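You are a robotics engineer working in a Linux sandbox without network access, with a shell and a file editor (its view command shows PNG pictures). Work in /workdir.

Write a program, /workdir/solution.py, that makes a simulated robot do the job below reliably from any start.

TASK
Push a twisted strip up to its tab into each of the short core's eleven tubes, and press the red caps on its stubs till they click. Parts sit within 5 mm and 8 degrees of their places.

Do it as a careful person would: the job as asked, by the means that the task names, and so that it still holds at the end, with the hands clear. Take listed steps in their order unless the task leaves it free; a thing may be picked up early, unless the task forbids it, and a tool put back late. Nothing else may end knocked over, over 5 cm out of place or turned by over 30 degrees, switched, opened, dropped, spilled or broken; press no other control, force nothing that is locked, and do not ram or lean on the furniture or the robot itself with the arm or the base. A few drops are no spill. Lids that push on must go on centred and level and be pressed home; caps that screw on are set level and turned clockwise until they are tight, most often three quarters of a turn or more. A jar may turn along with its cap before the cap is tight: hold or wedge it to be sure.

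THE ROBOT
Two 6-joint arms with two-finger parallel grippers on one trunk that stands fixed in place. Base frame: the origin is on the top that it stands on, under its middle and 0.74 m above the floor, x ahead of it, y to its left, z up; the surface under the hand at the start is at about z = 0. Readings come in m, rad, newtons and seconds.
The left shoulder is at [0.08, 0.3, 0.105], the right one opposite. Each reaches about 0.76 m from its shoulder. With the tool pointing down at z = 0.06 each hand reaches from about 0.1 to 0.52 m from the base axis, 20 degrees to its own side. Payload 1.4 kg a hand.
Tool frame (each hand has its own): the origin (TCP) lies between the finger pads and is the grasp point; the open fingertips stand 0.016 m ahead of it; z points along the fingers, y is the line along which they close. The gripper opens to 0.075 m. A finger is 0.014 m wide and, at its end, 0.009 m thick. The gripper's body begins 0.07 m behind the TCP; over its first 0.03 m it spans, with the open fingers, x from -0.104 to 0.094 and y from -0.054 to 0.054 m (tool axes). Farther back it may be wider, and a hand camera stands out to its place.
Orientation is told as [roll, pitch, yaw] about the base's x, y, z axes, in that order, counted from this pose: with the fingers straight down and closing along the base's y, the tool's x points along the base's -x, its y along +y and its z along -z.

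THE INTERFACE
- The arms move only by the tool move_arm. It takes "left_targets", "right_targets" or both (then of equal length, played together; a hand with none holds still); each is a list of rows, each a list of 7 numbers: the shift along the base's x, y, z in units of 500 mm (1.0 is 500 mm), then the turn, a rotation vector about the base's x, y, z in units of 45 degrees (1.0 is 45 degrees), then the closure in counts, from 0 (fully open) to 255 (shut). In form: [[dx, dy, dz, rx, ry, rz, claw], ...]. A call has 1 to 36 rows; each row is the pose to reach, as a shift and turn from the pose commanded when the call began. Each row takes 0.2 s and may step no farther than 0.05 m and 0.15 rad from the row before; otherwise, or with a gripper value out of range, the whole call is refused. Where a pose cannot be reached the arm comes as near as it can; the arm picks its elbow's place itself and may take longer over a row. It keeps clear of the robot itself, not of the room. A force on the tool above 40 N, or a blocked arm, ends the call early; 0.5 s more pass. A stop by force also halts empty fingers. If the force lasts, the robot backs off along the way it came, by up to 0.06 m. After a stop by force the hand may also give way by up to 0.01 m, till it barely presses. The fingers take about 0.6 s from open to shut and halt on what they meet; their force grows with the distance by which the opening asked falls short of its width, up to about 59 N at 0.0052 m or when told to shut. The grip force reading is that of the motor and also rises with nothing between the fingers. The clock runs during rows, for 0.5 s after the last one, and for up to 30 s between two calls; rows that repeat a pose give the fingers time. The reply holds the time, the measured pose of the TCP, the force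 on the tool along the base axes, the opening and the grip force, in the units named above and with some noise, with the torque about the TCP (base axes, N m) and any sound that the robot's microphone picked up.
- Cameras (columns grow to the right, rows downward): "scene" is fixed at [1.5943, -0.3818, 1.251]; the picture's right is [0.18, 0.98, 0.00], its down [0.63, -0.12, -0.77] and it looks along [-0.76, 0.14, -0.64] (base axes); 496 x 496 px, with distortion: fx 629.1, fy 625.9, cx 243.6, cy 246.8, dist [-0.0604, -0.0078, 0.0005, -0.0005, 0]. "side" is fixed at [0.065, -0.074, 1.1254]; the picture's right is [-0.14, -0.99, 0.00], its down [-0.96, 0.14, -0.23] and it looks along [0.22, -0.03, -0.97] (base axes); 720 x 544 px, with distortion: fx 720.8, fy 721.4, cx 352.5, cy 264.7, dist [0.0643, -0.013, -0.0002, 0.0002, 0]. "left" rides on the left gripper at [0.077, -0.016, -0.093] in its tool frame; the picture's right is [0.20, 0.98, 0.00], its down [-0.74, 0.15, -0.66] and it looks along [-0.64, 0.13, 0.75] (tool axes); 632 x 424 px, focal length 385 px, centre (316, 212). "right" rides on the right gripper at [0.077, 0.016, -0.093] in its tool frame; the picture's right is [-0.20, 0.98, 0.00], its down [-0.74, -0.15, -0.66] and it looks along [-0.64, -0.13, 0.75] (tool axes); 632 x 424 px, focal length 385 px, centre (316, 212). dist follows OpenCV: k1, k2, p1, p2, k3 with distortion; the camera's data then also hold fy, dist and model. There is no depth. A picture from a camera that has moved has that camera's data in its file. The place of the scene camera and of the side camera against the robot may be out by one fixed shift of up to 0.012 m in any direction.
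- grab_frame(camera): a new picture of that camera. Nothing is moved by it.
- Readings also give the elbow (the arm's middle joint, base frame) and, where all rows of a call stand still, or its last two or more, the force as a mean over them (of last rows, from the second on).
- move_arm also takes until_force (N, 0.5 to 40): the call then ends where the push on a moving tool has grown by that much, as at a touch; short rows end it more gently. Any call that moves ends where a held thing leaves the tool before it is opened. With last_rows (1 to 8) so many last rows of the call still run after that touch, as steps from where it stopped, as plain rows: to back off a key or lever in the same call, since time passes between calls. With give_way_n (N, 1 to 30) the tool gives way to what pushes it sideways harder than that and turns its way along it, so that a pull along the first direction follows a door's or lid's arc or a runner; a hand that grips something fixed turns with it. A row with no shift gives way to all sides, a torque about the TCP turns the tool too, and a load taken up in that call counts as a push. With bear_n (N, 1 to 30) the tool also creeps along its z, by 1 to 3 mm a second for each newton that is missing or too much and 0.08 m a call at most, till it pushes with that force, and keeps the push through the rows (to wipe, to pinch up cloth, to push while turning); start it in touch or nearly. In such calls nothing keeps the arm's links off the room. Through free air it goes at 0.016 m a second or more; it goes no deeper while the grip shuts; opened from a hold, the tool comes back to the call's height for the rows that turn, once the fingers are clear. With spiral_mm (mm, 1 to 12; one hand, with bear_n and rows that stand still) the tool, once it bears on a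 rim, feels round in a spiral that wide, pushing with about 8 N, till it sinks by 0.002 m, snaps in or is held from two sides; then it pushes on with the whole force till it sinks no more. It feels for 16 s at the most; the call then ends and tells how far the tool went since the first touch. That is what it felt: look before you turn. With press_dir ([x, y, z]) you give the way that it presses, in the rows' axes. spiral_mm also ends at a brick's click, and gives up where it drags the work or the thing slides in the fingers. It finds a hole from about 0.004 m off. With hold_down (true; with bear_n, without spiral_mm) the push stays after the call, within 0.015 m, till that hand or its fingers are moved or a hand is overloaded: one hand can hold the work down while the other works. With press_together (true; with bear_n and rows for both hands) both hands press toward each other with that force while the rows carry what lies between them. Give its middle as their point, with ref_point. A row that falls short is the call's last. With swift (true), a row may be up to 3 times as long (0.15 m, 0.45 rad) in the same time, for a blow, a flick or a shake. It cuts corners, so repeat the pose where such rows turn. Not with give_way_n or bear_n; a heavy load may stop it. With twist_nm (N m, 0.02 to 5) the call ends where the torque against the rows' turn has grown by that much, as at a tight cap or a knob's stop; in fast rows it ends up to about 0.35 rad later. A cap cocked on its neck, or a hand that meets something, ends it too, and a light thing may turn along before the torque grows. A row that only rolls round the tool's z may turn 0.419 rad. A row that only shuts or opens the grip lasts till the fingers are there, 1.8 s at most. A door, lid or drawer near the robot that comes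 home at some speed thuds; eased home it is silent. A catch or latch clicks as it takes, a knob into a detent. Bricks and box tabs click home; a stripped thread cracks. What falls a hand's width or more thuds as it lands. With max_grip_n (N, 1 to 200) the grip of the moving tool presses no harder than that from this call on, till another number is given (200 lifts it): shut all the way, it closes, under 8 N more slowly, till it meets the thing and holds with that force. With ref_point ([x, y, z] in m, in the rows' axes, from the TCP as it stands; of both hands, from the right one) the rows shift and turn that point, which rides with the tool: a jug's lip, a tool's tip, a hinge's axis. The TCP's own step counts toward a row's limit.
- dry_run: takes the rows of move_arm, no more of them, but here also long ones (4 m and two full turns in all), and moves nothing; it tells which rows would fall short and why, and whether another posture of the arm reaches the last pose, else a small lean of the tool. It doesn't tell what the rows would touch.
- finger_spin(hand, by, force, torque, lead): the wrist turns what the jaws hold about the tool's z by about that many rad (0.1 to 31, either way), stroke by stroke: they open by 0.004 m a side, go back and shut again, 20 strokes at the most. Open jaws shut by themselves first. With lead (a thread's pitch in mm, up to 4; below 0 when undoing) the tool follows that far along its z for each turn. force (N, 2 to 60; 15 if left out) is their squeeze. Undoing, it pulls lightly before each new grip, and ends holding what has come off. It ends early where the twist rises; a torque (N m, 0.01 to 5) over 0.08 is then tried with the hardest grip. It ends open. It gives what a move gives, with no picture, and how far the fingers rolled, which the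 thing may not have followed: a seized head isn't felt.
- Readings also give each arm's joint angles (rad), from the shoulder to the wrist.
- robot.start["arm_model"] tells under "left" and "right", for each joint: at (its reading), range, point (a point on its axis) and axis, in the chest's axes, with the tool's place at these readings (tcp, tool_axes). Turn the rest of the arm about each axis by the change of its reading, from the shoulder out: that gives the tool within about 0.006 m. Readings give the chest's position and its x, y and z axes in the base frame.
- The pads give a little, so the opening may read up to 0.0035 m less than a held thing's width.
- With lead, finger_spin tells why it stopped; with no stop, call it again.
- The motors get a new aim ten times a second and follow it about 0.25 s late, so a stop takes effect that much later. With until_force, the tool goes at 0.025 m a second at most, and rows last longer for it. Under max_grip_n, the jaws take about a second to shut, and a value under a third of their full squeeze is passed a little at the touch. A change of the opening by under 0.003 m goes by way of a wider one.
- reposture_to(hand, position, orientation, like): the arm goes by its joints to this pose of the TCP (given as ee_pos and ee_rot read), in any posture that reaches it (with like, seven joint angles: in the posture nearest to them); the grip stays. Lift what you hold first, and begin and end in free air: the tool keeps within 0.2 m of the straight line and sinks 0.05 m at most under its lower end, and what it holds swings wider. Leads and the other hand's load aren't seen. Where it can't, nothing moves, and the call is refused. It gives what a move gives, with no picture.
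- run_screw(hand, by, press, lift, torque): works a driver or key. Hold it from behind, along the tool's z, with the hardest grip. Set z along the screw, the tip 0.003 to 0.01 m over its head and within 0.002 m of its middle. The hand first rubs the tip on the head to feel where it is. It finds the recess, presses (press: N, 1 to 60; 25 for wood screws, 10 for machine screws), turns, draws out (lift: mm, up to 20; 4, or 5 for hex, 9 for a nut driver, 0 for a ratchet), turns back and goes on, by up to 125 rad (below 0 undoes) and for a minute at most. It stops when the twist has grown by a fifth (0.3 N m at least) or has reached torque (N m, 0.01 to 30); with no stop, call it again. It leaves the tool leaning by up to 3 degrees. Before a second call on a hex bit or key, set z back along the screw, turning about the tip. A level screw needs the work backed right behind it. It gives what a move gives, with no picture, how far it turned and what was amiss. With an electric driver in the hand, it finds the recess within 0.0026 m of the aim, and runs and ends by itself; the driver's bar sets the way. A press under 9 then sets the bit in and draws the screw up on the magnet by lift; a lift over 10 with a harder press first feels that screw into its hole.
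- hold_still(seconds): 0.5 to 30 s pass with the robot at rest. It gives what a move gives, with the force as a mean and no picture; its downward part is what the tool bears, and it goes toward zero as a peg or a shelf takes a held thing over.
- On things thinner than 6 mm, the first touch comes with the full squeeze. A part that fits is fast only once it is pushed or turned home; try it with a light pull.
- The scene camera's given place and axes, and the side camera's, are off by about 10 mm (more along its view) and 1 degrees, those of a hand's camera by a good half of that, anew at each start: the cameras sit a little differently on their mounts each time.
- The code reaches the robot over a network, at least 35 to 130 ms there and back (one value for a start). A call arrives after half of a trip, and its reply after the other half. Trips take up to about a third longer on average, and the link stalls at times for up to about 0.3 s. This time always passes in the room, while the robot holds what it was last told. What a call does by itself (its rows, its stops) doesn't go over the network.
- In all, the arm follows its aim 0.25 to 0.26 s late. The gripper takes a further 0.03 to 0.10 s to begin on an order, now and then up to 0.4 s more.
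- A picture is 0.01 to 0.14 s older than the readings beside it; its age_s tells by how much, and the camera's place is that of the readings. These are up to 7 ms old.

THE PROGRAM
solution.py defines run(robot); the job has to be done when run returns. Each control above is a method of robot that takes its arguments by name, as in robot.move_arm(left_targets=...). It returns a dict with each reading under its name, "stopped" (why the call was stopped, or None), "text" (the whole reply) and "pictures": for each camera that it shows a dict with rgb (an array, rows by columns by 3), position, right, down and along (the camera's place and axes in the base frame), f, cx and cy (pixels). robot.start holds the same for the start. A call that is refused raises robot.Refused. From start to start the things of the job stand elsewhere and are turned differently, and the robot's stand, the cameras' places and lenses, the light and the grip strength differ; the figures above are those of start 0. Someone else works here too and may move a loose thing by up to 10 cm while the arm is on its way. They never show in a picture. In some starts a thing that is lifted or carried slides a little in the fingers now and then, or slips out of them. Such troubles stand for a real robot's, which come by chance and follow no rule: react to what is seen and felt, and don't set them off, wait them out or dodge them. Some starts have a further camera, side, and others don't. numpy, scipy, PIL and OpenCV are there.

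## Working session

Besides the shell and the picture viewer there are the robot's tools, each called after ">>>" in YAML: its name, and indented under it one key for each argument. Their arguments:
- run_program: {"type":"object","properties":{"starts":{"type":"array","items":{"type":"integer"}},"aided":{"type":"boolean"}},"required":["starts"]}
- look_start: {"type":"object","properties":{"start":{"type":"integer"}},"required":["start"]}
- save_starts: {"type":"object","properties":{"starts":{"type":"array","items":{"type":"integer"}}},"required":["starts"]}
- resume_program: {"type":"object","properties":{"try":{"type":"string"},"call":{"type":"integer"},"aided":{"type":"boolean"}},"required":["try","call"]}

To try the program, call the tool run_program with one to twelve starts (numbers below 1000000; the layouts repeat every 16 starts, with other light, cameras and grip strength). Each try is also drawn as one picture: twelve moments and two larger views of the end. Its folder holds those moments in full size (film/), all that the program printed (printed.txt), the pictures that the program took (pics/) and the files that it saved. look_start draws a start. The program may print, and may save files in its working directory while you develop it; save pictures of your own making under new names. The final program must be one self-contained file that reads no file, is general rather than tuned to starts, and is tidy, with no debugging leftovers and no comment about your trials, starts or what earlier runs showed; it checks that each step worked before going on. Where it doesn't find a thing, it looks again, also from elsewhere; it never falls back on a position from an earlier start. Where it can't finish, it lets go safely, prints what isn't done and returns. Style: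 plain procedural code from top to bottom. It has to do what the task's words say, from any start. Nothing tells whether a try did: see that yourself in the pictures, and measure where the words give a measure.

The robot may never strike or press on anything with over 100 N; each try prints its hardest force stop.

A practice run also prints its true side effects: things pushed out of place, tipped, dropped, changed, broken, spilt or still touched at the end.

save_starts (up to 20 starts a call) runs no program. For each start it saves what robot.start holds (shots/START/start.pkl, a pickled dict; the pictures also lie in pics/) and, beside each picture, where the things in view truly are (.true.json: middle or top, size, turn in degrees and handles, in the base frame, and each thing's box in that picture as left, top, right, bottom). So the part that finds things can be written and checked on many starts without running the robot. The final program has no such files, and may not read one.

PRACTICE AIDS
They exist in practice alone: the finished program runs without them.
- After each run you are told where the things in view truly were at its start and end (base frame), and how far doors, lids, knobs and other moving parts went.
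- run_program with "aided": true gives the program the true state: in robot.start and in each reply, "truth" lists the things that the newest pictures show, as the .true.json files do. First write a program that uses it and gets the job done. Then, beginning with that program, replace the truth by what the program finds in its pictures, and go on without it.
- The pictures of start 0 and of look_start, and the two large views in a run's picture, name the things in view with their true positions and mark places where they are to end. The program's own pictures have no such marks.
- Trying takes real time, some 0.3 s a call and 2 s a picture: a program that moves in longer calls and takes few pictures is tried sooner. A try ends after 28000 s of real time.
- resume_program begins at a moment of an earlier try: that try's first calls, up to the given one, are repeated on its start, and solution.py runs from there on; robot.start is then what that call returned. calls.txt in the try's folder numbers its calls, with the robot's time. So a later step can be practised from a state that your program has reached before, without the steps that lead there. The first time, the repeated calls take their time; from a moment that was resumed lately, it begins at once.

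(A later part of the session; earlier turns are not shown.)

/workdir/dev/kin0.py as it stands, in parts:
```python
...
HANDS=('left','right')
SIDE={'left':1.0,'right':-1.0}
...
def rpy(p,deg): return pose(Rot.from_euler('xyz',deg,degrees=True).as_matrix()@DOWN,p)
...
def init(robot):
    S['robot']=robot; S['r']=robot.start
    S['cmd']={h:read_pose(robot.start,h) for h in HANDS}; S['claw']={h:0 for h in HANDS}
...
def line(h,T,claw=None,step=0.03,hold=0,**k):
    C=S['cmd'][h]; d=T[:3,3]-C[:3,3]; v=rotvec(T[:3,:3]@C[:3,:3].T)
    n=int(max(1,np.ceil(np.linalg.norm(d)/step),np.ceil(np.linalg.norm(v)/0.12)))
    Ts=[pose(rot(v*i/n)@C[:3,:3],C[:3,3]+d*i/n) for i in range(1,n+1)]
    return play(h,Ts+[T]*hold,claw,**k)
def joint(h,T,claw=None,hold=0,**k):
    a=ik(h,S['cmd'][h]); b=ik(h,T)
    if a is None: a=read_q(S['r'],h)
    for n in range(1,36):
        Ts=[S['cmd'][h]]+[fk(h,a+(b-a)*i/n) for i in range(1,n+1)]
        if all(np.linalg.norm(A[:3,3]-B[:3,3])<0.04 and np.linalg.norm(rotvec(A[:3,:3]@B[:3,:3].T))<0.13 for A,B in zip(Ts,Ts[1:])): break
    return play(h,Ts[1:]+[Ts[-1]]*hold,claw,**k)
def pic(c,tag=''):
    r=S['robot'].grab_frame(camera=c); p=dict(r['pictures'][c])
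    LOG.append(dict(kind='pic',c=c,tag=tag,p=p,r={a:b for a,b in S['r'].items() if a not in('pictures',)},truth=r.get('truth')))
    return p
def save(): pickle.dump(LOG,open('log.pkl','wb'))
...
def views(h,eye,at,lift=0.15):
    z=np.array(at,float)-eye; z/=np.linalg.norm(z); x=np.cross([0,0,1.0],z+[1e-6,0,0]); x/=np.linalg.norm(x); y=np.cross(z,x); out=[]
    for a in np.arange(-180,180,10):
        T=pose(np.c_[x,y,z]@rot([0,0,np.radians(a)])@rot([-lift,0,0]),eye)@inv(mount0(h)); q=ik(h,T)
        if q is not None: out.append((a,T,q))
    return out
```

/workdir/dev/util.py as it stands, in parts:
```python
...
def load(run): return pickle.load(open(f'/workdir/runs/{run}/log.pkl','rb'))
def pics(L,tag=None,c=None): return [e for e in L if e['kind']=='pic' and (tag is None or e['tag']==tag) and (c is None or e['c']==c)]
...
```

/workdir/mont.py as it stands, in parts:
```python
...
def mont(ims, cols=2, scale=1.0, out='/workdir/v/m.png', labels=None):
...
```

View /workdir/v/m.png

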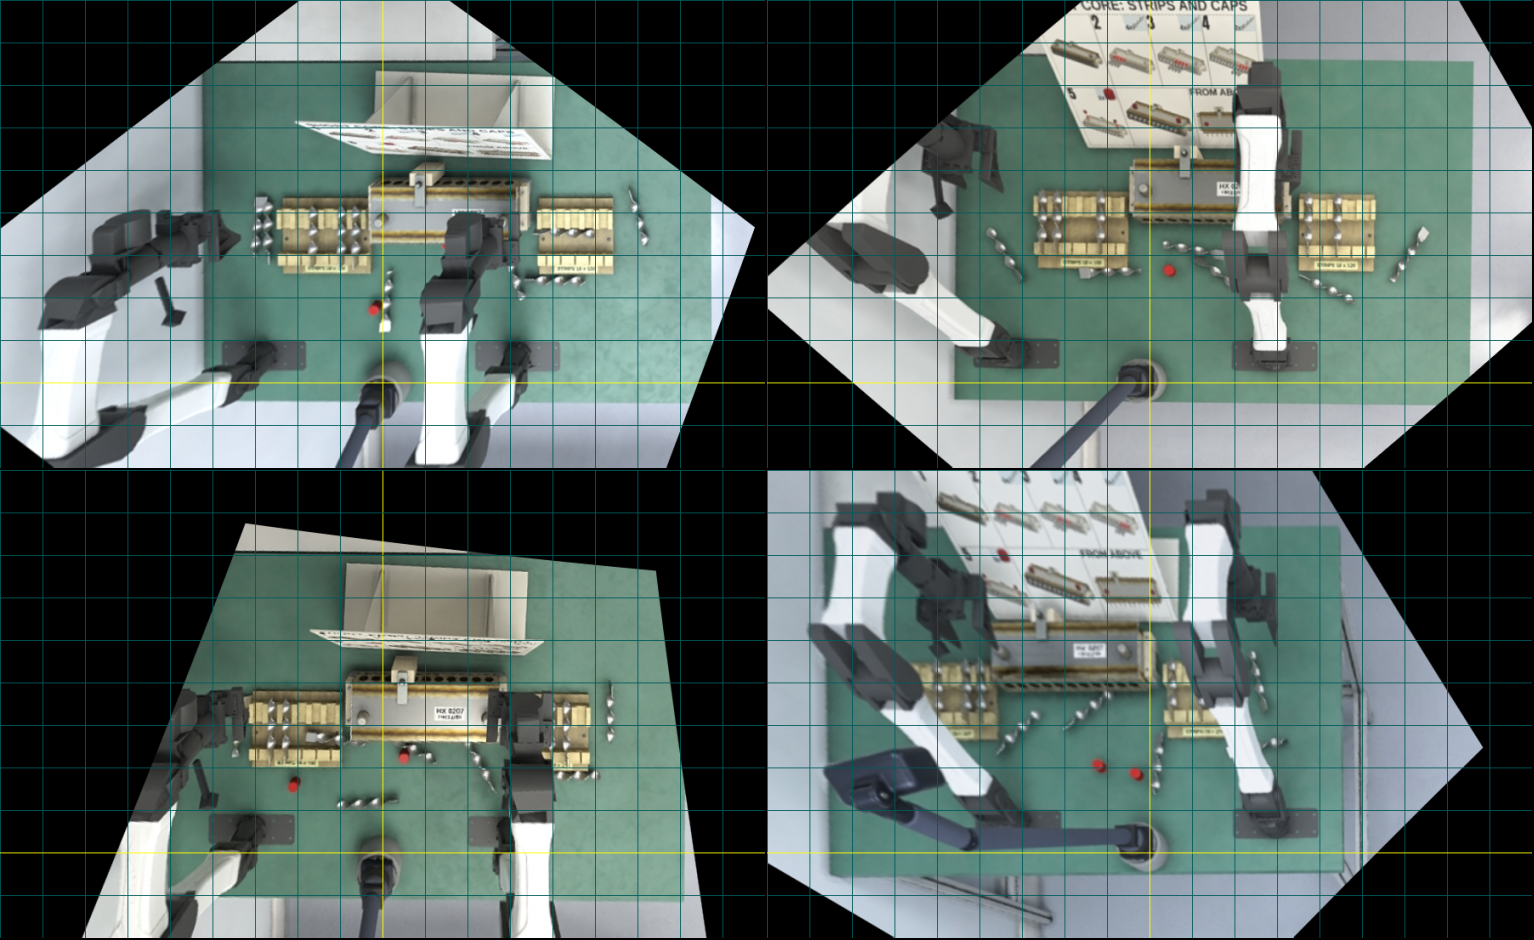

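```bash
cd /workdir/dev; cat > m2.py <<'EOF'
def best_view(h,eye,at,lift=0.15,key=None):
    V=views(h,np.array(eye,float),at,lift)
    if not V: return None
    return min(V,key=key or (lambda v:abs(v[2][5])+abs(v[2][4])))[1]
def run(robot):
    init(robot)
    lf=[t for t in robot.start['truth'] if t['name']=='leaflet'][0]['centre']
    cx,cy=lf[0]-0.27,lf[1]
    park={h:rpy([0.25,0.3*SIDE[h],0.17],[0,-10,0]) for h in HANDS}
    for h in HANDS:
        joint(h,park[h],hold=1); pic(h,'open')
        line(h,park[h],255,hold=4); pic(h,'closed')
        line(h,park[h],0,hold=4)
    for h in HANDS:
        s=SIDE[h]
        for k,(dx,dy,z,roll) in enumerate([(0.2,0.05,0.22,0),(0.2,0.05,0.22,0.9),(0.2,0.05,0.22,-0.9),(0.17,0.2,0.28,0),(0.15,0.15,0.16,0),(0.14,0.0,0.3,0.5)]):
            y=np.clip(cy*s+dy,-0.03,0.3)*s
            T=best_view(h,[cx-dx,y,z],[cx,cy,0.045],0.25,lambda v:abs(v[2][5]-roll)+10*(v[1][2,3]<0.11))
            if T is None: continue
            joint(h,T,hold=1); pic(h,'core')
        for y in (0.0,0.2,0.4):
            if s>0 and y>cy+0.45: continue
            T=best_view(h,[0.29,s*y,0.34],[0.30,s*y,0],0.1,lambda v:abs(v[0]+s*95))
            if T is None: continue
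            joint(h,T,hold=1); pic(h,'top')
        joint(h,park[h])
    if abs(cy+0.108)<0.002:
        for yaw,claw in [(0,0),(0,255),(-90,255),(-90,0),(-45,0)]:
            joint('left',rpy([0.25,0.1,0.08],[0,0,yaw]),claw,hold=3)
            if (yaw,claw)==(0,0): joint('right',best_view('right',[0.27,-0.2,0.16],[0.27,0.1,0.13],0.25),hold=1)
            pic('right','grip')
    save()
EOF
cat kin0.py m2.py > ../solution.py
```

```text
(no output)
```

>>> run_program:
  starts: [0,1,5,12]
  aided: true

```text
start 0: the program ran to its end; ended at 101 s after 57 calls; force stops 0; side effects: none; picture: runs/004_start0/film.png
truly, at the start (base frame, m): tabbed strip middle [0.434, 0.103, 0.024], turned 20.0 degrees; tabbed strip middle [0.198, 0.213, 0.009], turned 90.0 degrees; tabbed strip middle [0.321, 0.34, 0.009], turned 169.0 degrees; tabbed strip middle [0.306, -0.035, 0.009], turned -60.0 degrees; tabbed strip middle [0.158, 0.006, 0.009], turned 35.0 degrees; tabbed strip middle [0.264, 0.254, 0.017], turned 81.0 degrees; tabbed strip middle [0.381, -0.324, 0.03], turned 10.0 degrees; tabbed strip middle [0.349, -0.541, 0.01], turned -138.0 degrees; tabbed strip middle [0.359, -0.39, 0.03], turned 0.0 degrees; tabbed strip middle [0.359, -0.423, 0.03], turned 0.0 degrees; tabbed strip middle [0.212, -0.332, 0.01], turned 53.0 degrees; red dust cap middle [0.166, -0.22, 0.01], turned 118.0 degrees; red dust cap middle [0.166, -0.064, 0.01], turned 99.0 degrees; leaflet middle [0.633, -0.108, 0.133], turned -90.0 degrees
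truly, at the end (base frame, m): tabbed strip middle [0.434, 0.103, 0.024], turned 20.0 degrees; tabbed strip middle [0.198, 0.213, 0.009], turned 90.0 degrees; tabbed strip middle [0.321, 0.34, 0.009], turned 169.0 degrees; tabbed strip middle [0.306, -0.035, 0.009], turned -60.0 degrees; tabbed strip middle [0.158, 0.006, 0.009], turned 35.0 degrees; tabbed strip middle [0.264, 0.254, 0.017], turned 81.0 degrees; tabbed strip middle [0.381, -0.324, 0.03], turned 10.0 degrees; tabbed strip middle [0.349, -0.541, 0.01], turned -138.0 degrees; tabbed strip middle [0.359, -0.39, 0.03], turned 0.0 degrees; tabbed strip middle [0.359, -0.423, 0.03], turned 0.0 degrees; tabbed strip middle [0.212, -0.332, 0.01], turned 53.0 degrees; red dust cap middle [0.167, -0.22, 0.01], turned 118.0 degrees; red dust cap middle [0.166, -0.064, 0.01], turned 99.0 degrees; leaflet middle [0.633, -0.108, 0.133], turned -90.0 degrees
  STOP None ["right hand out of reach, approached as far as the arm can: row 16 (row 16: the arm would meet the robot's body; short by 0.007 m and 0.105 rad)"]
  STOP None ["right hand out of reach, approached as far as the arm can: row 1 (row 1: the arm would meet the robot's body; short by 0.006 m and 0.07 rad)"]

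start 1: the program ran to its end; ended at 85 s after 46 calls; force stops 0; side effects: none; picture: runs/004_start1/film.png
truly, at the start (base frame, m): tabbed strip middle [0.324, 0.162, 0.029], turned 119.0 degrees; tabbed strip middle [0.276, 0.272, 0.024], turned 25.0 degrees; tabbed strip middle [0.332, 0.363, 0.009], turned 12.0 degrees; tabbed strip middle [0.345, -0.107, 0.009], turned -84.0 degrees; tabbed strip middle [0.238, 0.045, 0.009], turned 20.0 degrees; tabbed strip middle [0.22, -0.066, 0.01], turned 12.0 degrees; tabbed strip middle [0.211, -0.21, 0.01], turned 141.0 degrees; tabbed strip middle [0.359, -0.357, 0.03], turned 0.0 degrees; tabbed strip middle [0.359, -0.39, 0.03], turned 0.0 degrees; tabbed strip middle [0.363, -0.518, 0.011], turned 113.0 degrees; tabbed strip middle [0.205, -0.342, 0.01], turned 42.0 degrees; red dust cap middle [0.448, 0.174, 0.01], turned -25.0 degrees; red dust cap middle [0.234, -0.117, 0.01], turned 1.0 degrees; leaflet middle [0.633, -0.081, 0.133], turned -91.0 degrees
truly, at the end (base frame, m): tabbed strip middle [0.324, 0.162, 0.029], turned 119.0 degrees; tabbed strip middle [0.276, 0.272, 0.024], turned 25.0 degrees; tabbed strip middle [0.332, 0.363, 0.009], turned 12.0 degrees; tabbed strip middle [0.345, -0.107, 0.009], turned -84.0 degrees; tabbed strip middle [0.238, 0.045, 0.009], turned 20.0 degrees; tabbed strip middle [0.22, -0.066, 0.01], turned 12.0 degrees; tabbed strip middle [0.211, -0.21, 0.01], turned 141.0 degrees; tabbed strip middle [0.359, -0.357, 0.03], turned 0.0 degrees; tabbed strip middle [0.359, -0.39, 0.03], turned 0.0 degrees; tabbed strip middle [0.363, -0.518, 0.011], turned 113.0 degrees; tabbed strip middle [0.205, -0.342, 0.01], turned 42.0 degrees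; red dust cap middle [0.448, 0.174, 0.01], turned -25.0 degrees; red dust cap middle [0.234, -0.117, 0.01], turned 1.0 degrees; leaflet middle [0.633, -0.081, 0.133], turned -91.0 degrees

start 5: the program ran to its end; ended at 86 s after 48 calls; force stops 0; side effects: none; picture: runs/004_start5/film.png
truly, at the start (base frame, m): tabbed strip middle [0.309, 0.477, 0.03], turned 0.0 degrees; tabbed strip middle [0.182, 0.242, 0.009], turned -100.0 degrees; tabbed strip middle [0.309, 0.411, 0.03], turned 0.0 degrees; tabbed strip middle [0.186, 0.412, 0.009], turned 90.0 degrees; tabbed strip middle [0.228, 0.544, 0.009], turned 6.0 degrees; tabbed strip middle [0.292, 0.054, 0.009], turned -95.0 degrees; tabbed strip middle [0.162, 0.034, 0.009], turned -32.0 degrees; tabbed strip middle [0.173, -0.091, 0.01], turned -160.0 degrees; tabbed strip middle [0.201, -0.136, 0.019], turned -13.0 degrees; tabbed strip middle [0.307, -0.347, 0.01], turned 45.0 degrees; tabbed strip middle [0.309, -0.256, 0.03], turned 0.0 degrees; red dust cap middle [0.167, 0.055, 0.01], turned 141.0 degrees; red dust cap middle [0.287, 0.182, 0.01], turned -26.0 degrees; leaflet middle [0.579, 0.076, 0.133], turned -91.0 degrees
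truly, at the end (base frame, m): tabbed strip middle [0.309, 0.477, 0.03], turned 0.0 degrees; tabbed strip middle [0.182, 0.242, 0.009], turned -100.0 degrees; tabbed strip middle [0.309, 0.411, 0.03], turned 0.0 degrees; tabbed strip middle [0.186, 0.412, 0.009], turned 90.0 degrees; tabbed strip middle [0.228, 0.544, 0.009], turned 6.0 degrees; tabbed strip middle [0.292, 0.054, 0.009], turned -95.0 degrees; tabbed strip middle [0.162, 0.034, 0.009], turned -32.0 degrees; tabbed strip middle [0.173, -0.091, 0.01], turned -160.0 degrees; tabbed strip middle [0.201, -0.136, 0.019], turned -13.0 degrees; tabbed strip middle [0.307, -0.347, 0.01], turned 45.0 degrees; tabbed strip middle [0.309, -0.256, 0.03], turned 0.0 degrees; red dust cap middle [0.167, 0.055, 0.01], turned 141.0 degrees; red dust cap middle [0.287, 0.182, 0.01], turned -26.0 degrees; leaflet middle [0.579, 0.076, 0.133], turned -91.0 degrees
  STOP None ["left hand out of reach, approached as far as the arm can: row 4 (row 4: the arm would meet the robot's body; short by 0.002 m and 0.105 rad)"]

start 12: the program ran to its end; ended at 83 s after 48 calls; force stops 0; side effects: none; picture: runs/004_start12/film.png
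truly, at the start (base frame, m): tabbed strip middle [0.256, 0.46, 0.01], turned 176.0 degrees; tabbed strip middle [0.212, 0.327, 0.009], turned 141.0 degrees; tabbed strip middle [0.455, 0.41, 0.009], turned 78.0 degrees; tabbed strip middle [0.239, 0.185, 0.019], turned -177.0 degrees; tabbed strip middle [0.279, -0.046, 0.009], turned -125.0 degrees; tabbed strip middle [0.346, 0.36, 0.018], turned 104.0 degrees; tabbed strip middle [0.368, -0.41, 0.009], turned 131.0 degrees; tabbed strip middle [0.359, -0.207, 0.03], turned 0.0 degrees; tabbed strip middle [0.359, -0.24, 0.03], turned 0.0 degrees; tabbed strip middle [0.359, -0.273, 0.03], turned 0.0 degrees; tabbed strip middle [0.207, -0.31, 0.009], turned -76.0 degrees; red dust cap middle [0.277, 0.184, 0.01], turned 73.0 degrees; red dust cap middle [0.278, 0.121, 0.01], turned -177.0 degrees; leaflet middle [0.632, 0.07, 0.133], turned -91.0 degrees
truly, at the end (base frame, m): tabbed strip middle [0.256, 0.46, 0.01], turned 176.0 degrees; tabbed strip middle [0.212, 0.327, 0.009], turned 141.0 degrees; tabbed strip middle [0.455, 0.41, 0.009], turned 78.0 degrees; tabbed strip middle [0.239, 0.185, 0.019], turned -177.0 degrees; tabbed strip middle [0.279, -0.046, 0.009], turned -125.0 degrees; tabbed strip middle [0.346, 0.36, 0.018], turned 104.0 degrees; tabbed strip middle [0.368, -0.41, 0.009], turned 131.0 degrees; tabbed strip middle [0.359, -0.207, 0.03], turned 0.0 degrees; tabbed strip middle [0.359, -0.24, 0.03], turned 0.0 degrees; tabbed strip middle [0.359, -0.273, 0.03], turned 0.0 degrees; tabbed strip middle [0.207, -0.31, 0.009], turned -76.0 degrees; red dust cap middle [0.277, 0.184, 0.01], turned 73.0 degrees; red dust cap middle [0.278, 0.121, 0.01], turned -177.0 degrees; leaflet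 middle [0.632, 0.07, 0.133], turned -91.0 degrees
```

```bash
cd /workdir; python3 -c "
from dev.util import *
mont([bgr(e) for e in pics(load('004_start0'),'grip')][:4],2,1.2)
mont([bgr(e) for r in (1,5,12) for e in pics(load('004_start%d'%r),'top')][:15],3,0.8,out='v/n.png')
"
```

```text
(no output)
```

View /workdir/v/m.png

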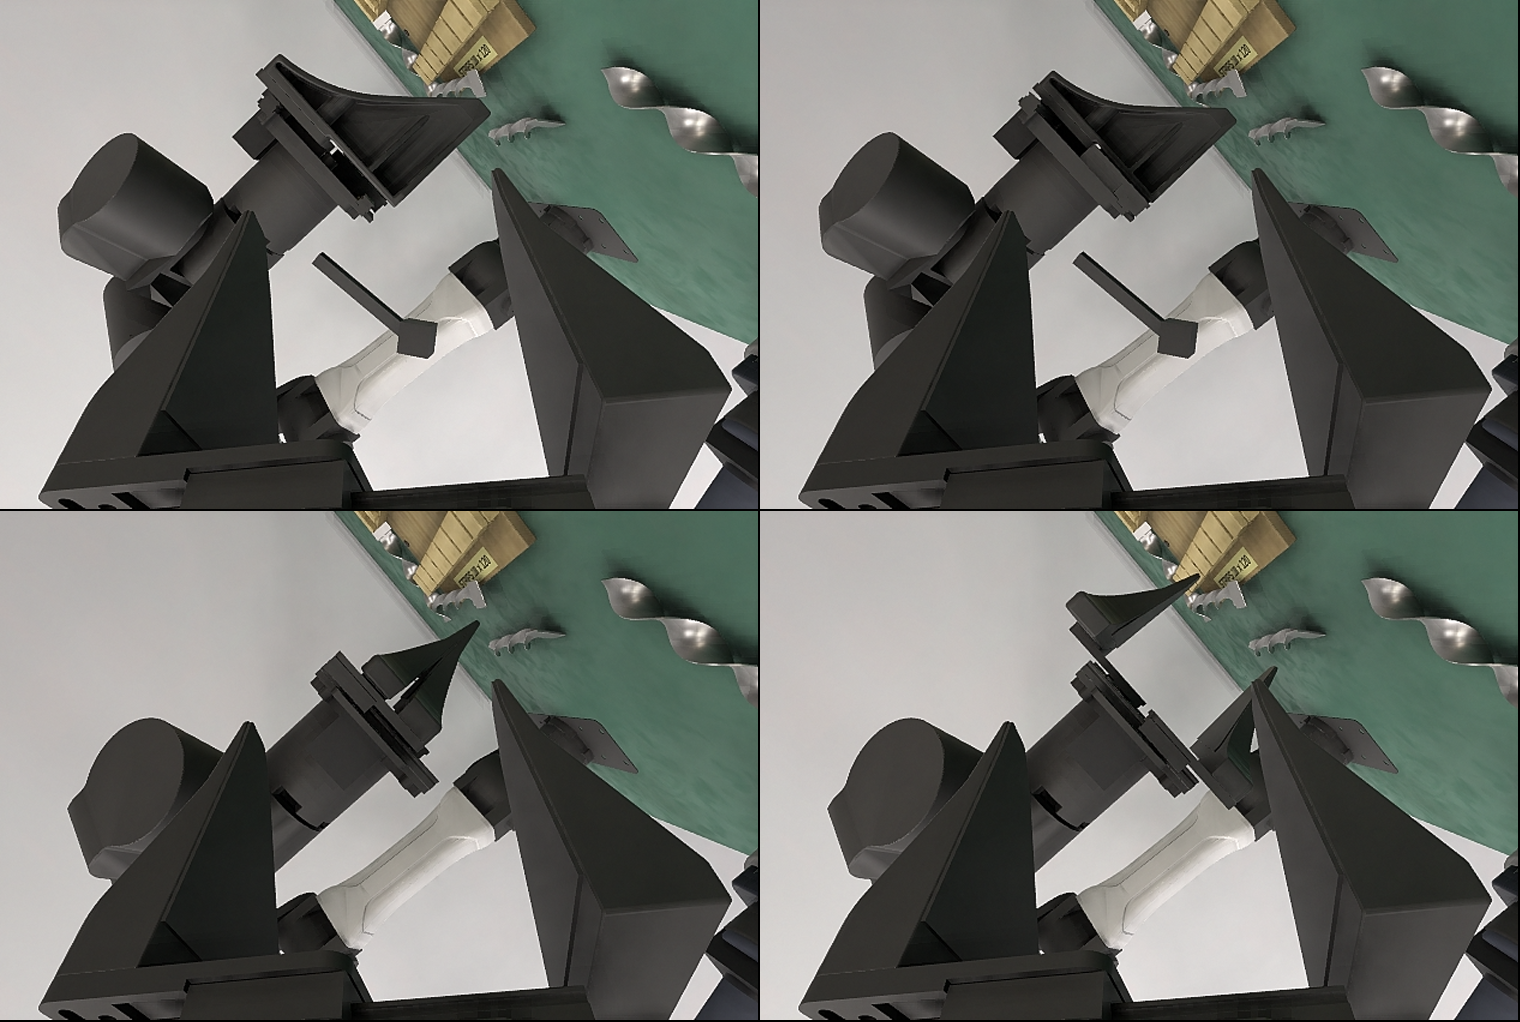

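View /workdir/v/n.png

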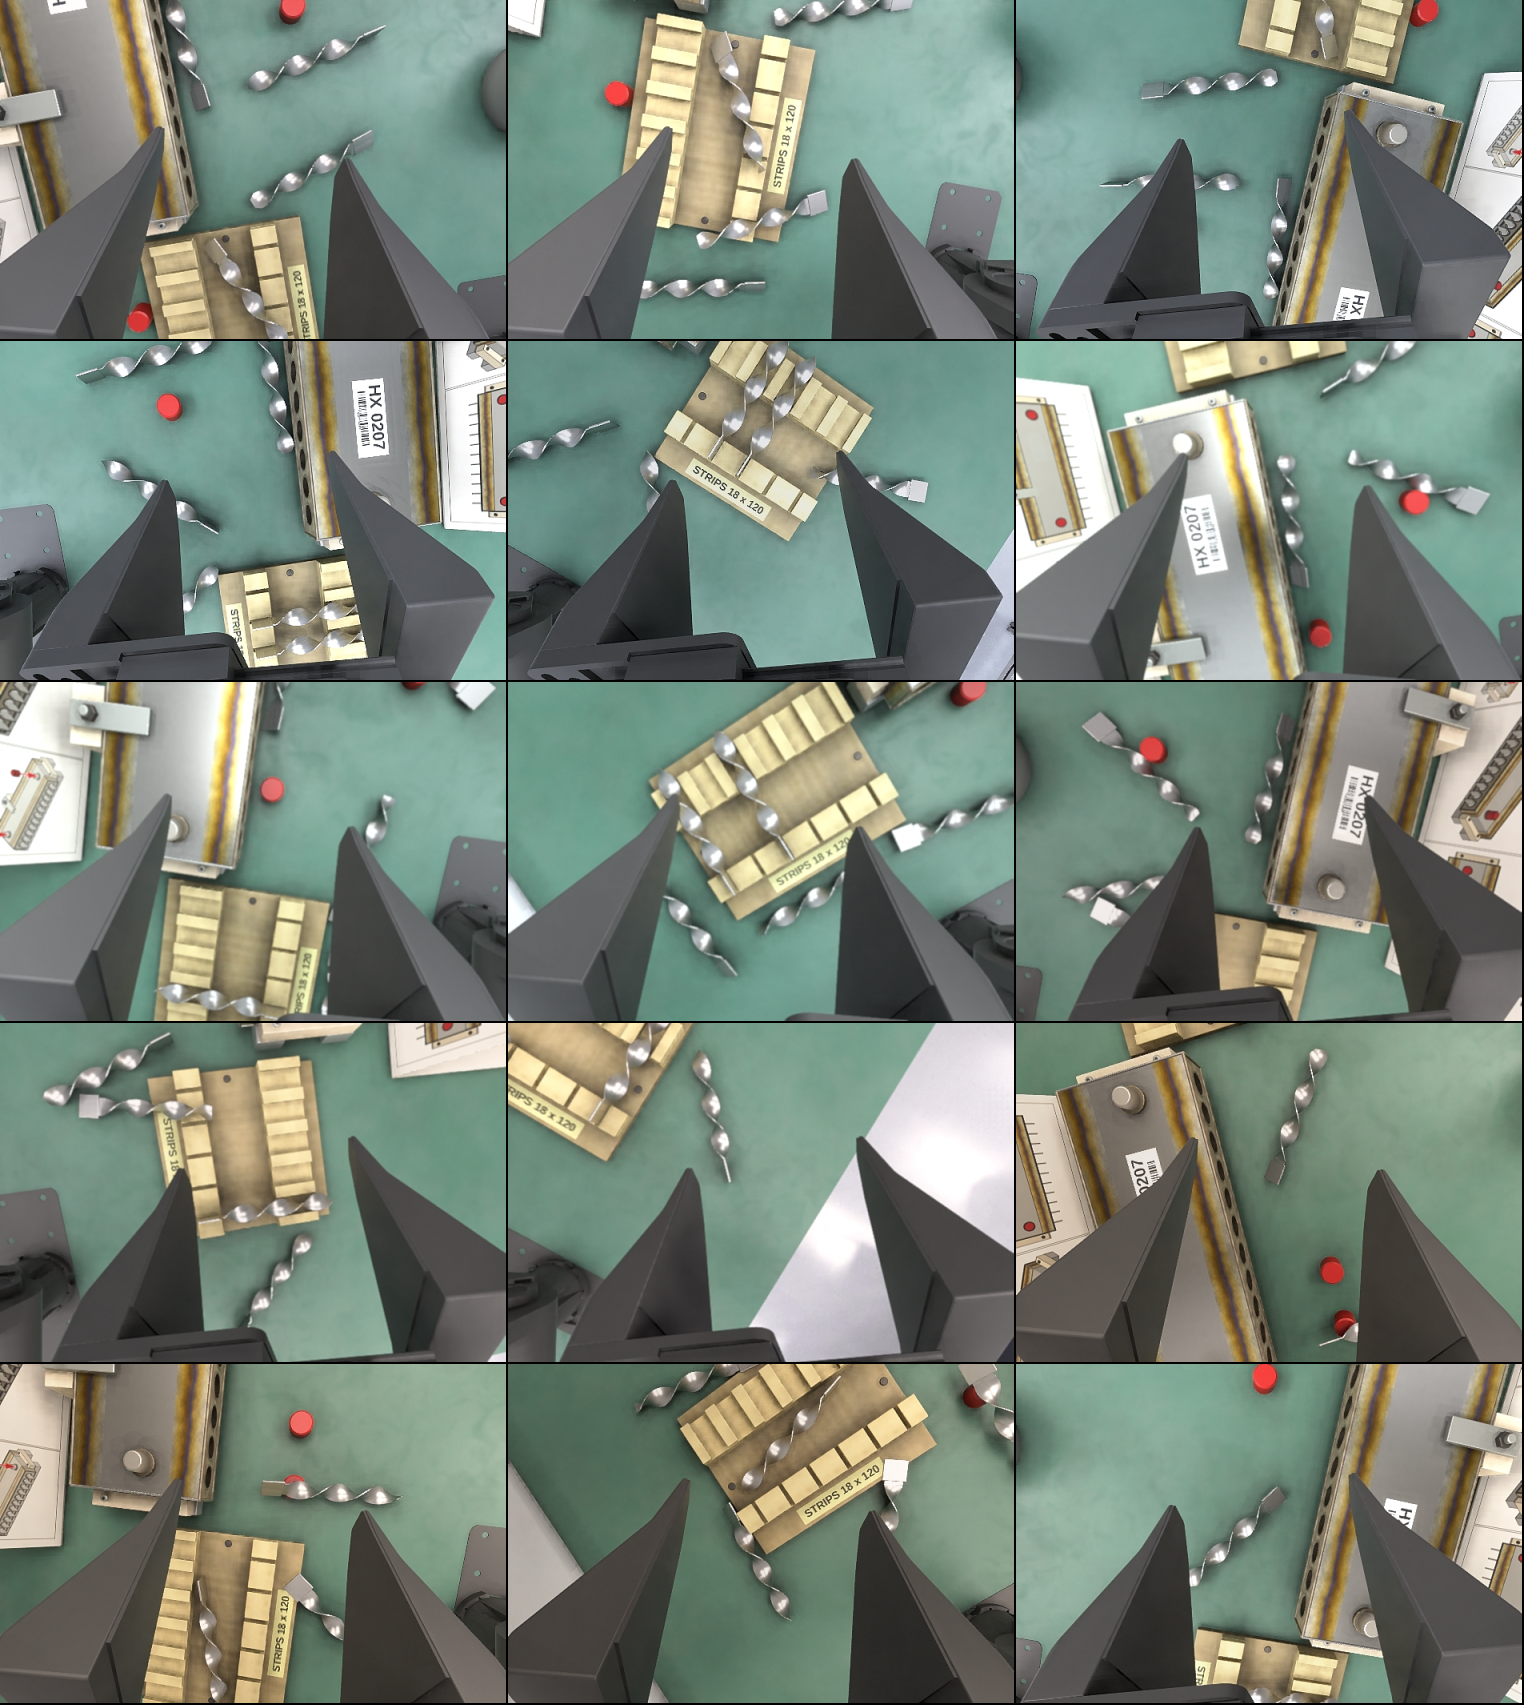

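```bash
cd /workdir; python3 -c "
from dev.util import *
L=load('003_start0')
def z(im,x,y,w,h,s):
    o=cv2.resize((255*(im[y:y+h,x:x+w]/255.)**0.6).astype(np.uint8),None,fx=s,fy=s,interpolation=cv2.INTER_CUBIC)
    for k in range(0,w,20): cv2.line(o,(k*s,0),(k*s,6),(0,0,255),1); cv2.putText(o,str(x+k),(k*s,18),0,0.35,(0,0,255))
    for k in range(0,h,20): cv2.line(o,(0,k*s),(6,k*s),(0,0,255),1); cv2.putText(o,str(y+k),(6,k*s+4),0,0.35,(0,0,255))
    return o
a,b,c=[bgr(pics(L,t,'right')[0]) for t in ('open','claw128','claw255')]
print([pics(L,t,'right')[0]['r']['right_opening'] for t in ('open','claw128','claw255')])
mont([z(a,140,160,120,140,4),z(a,400,120,120,140,4),z(c,250,140,120,140,4)],3)
"
```

```text
[0.0752, 0.0373, 0.0001]
```

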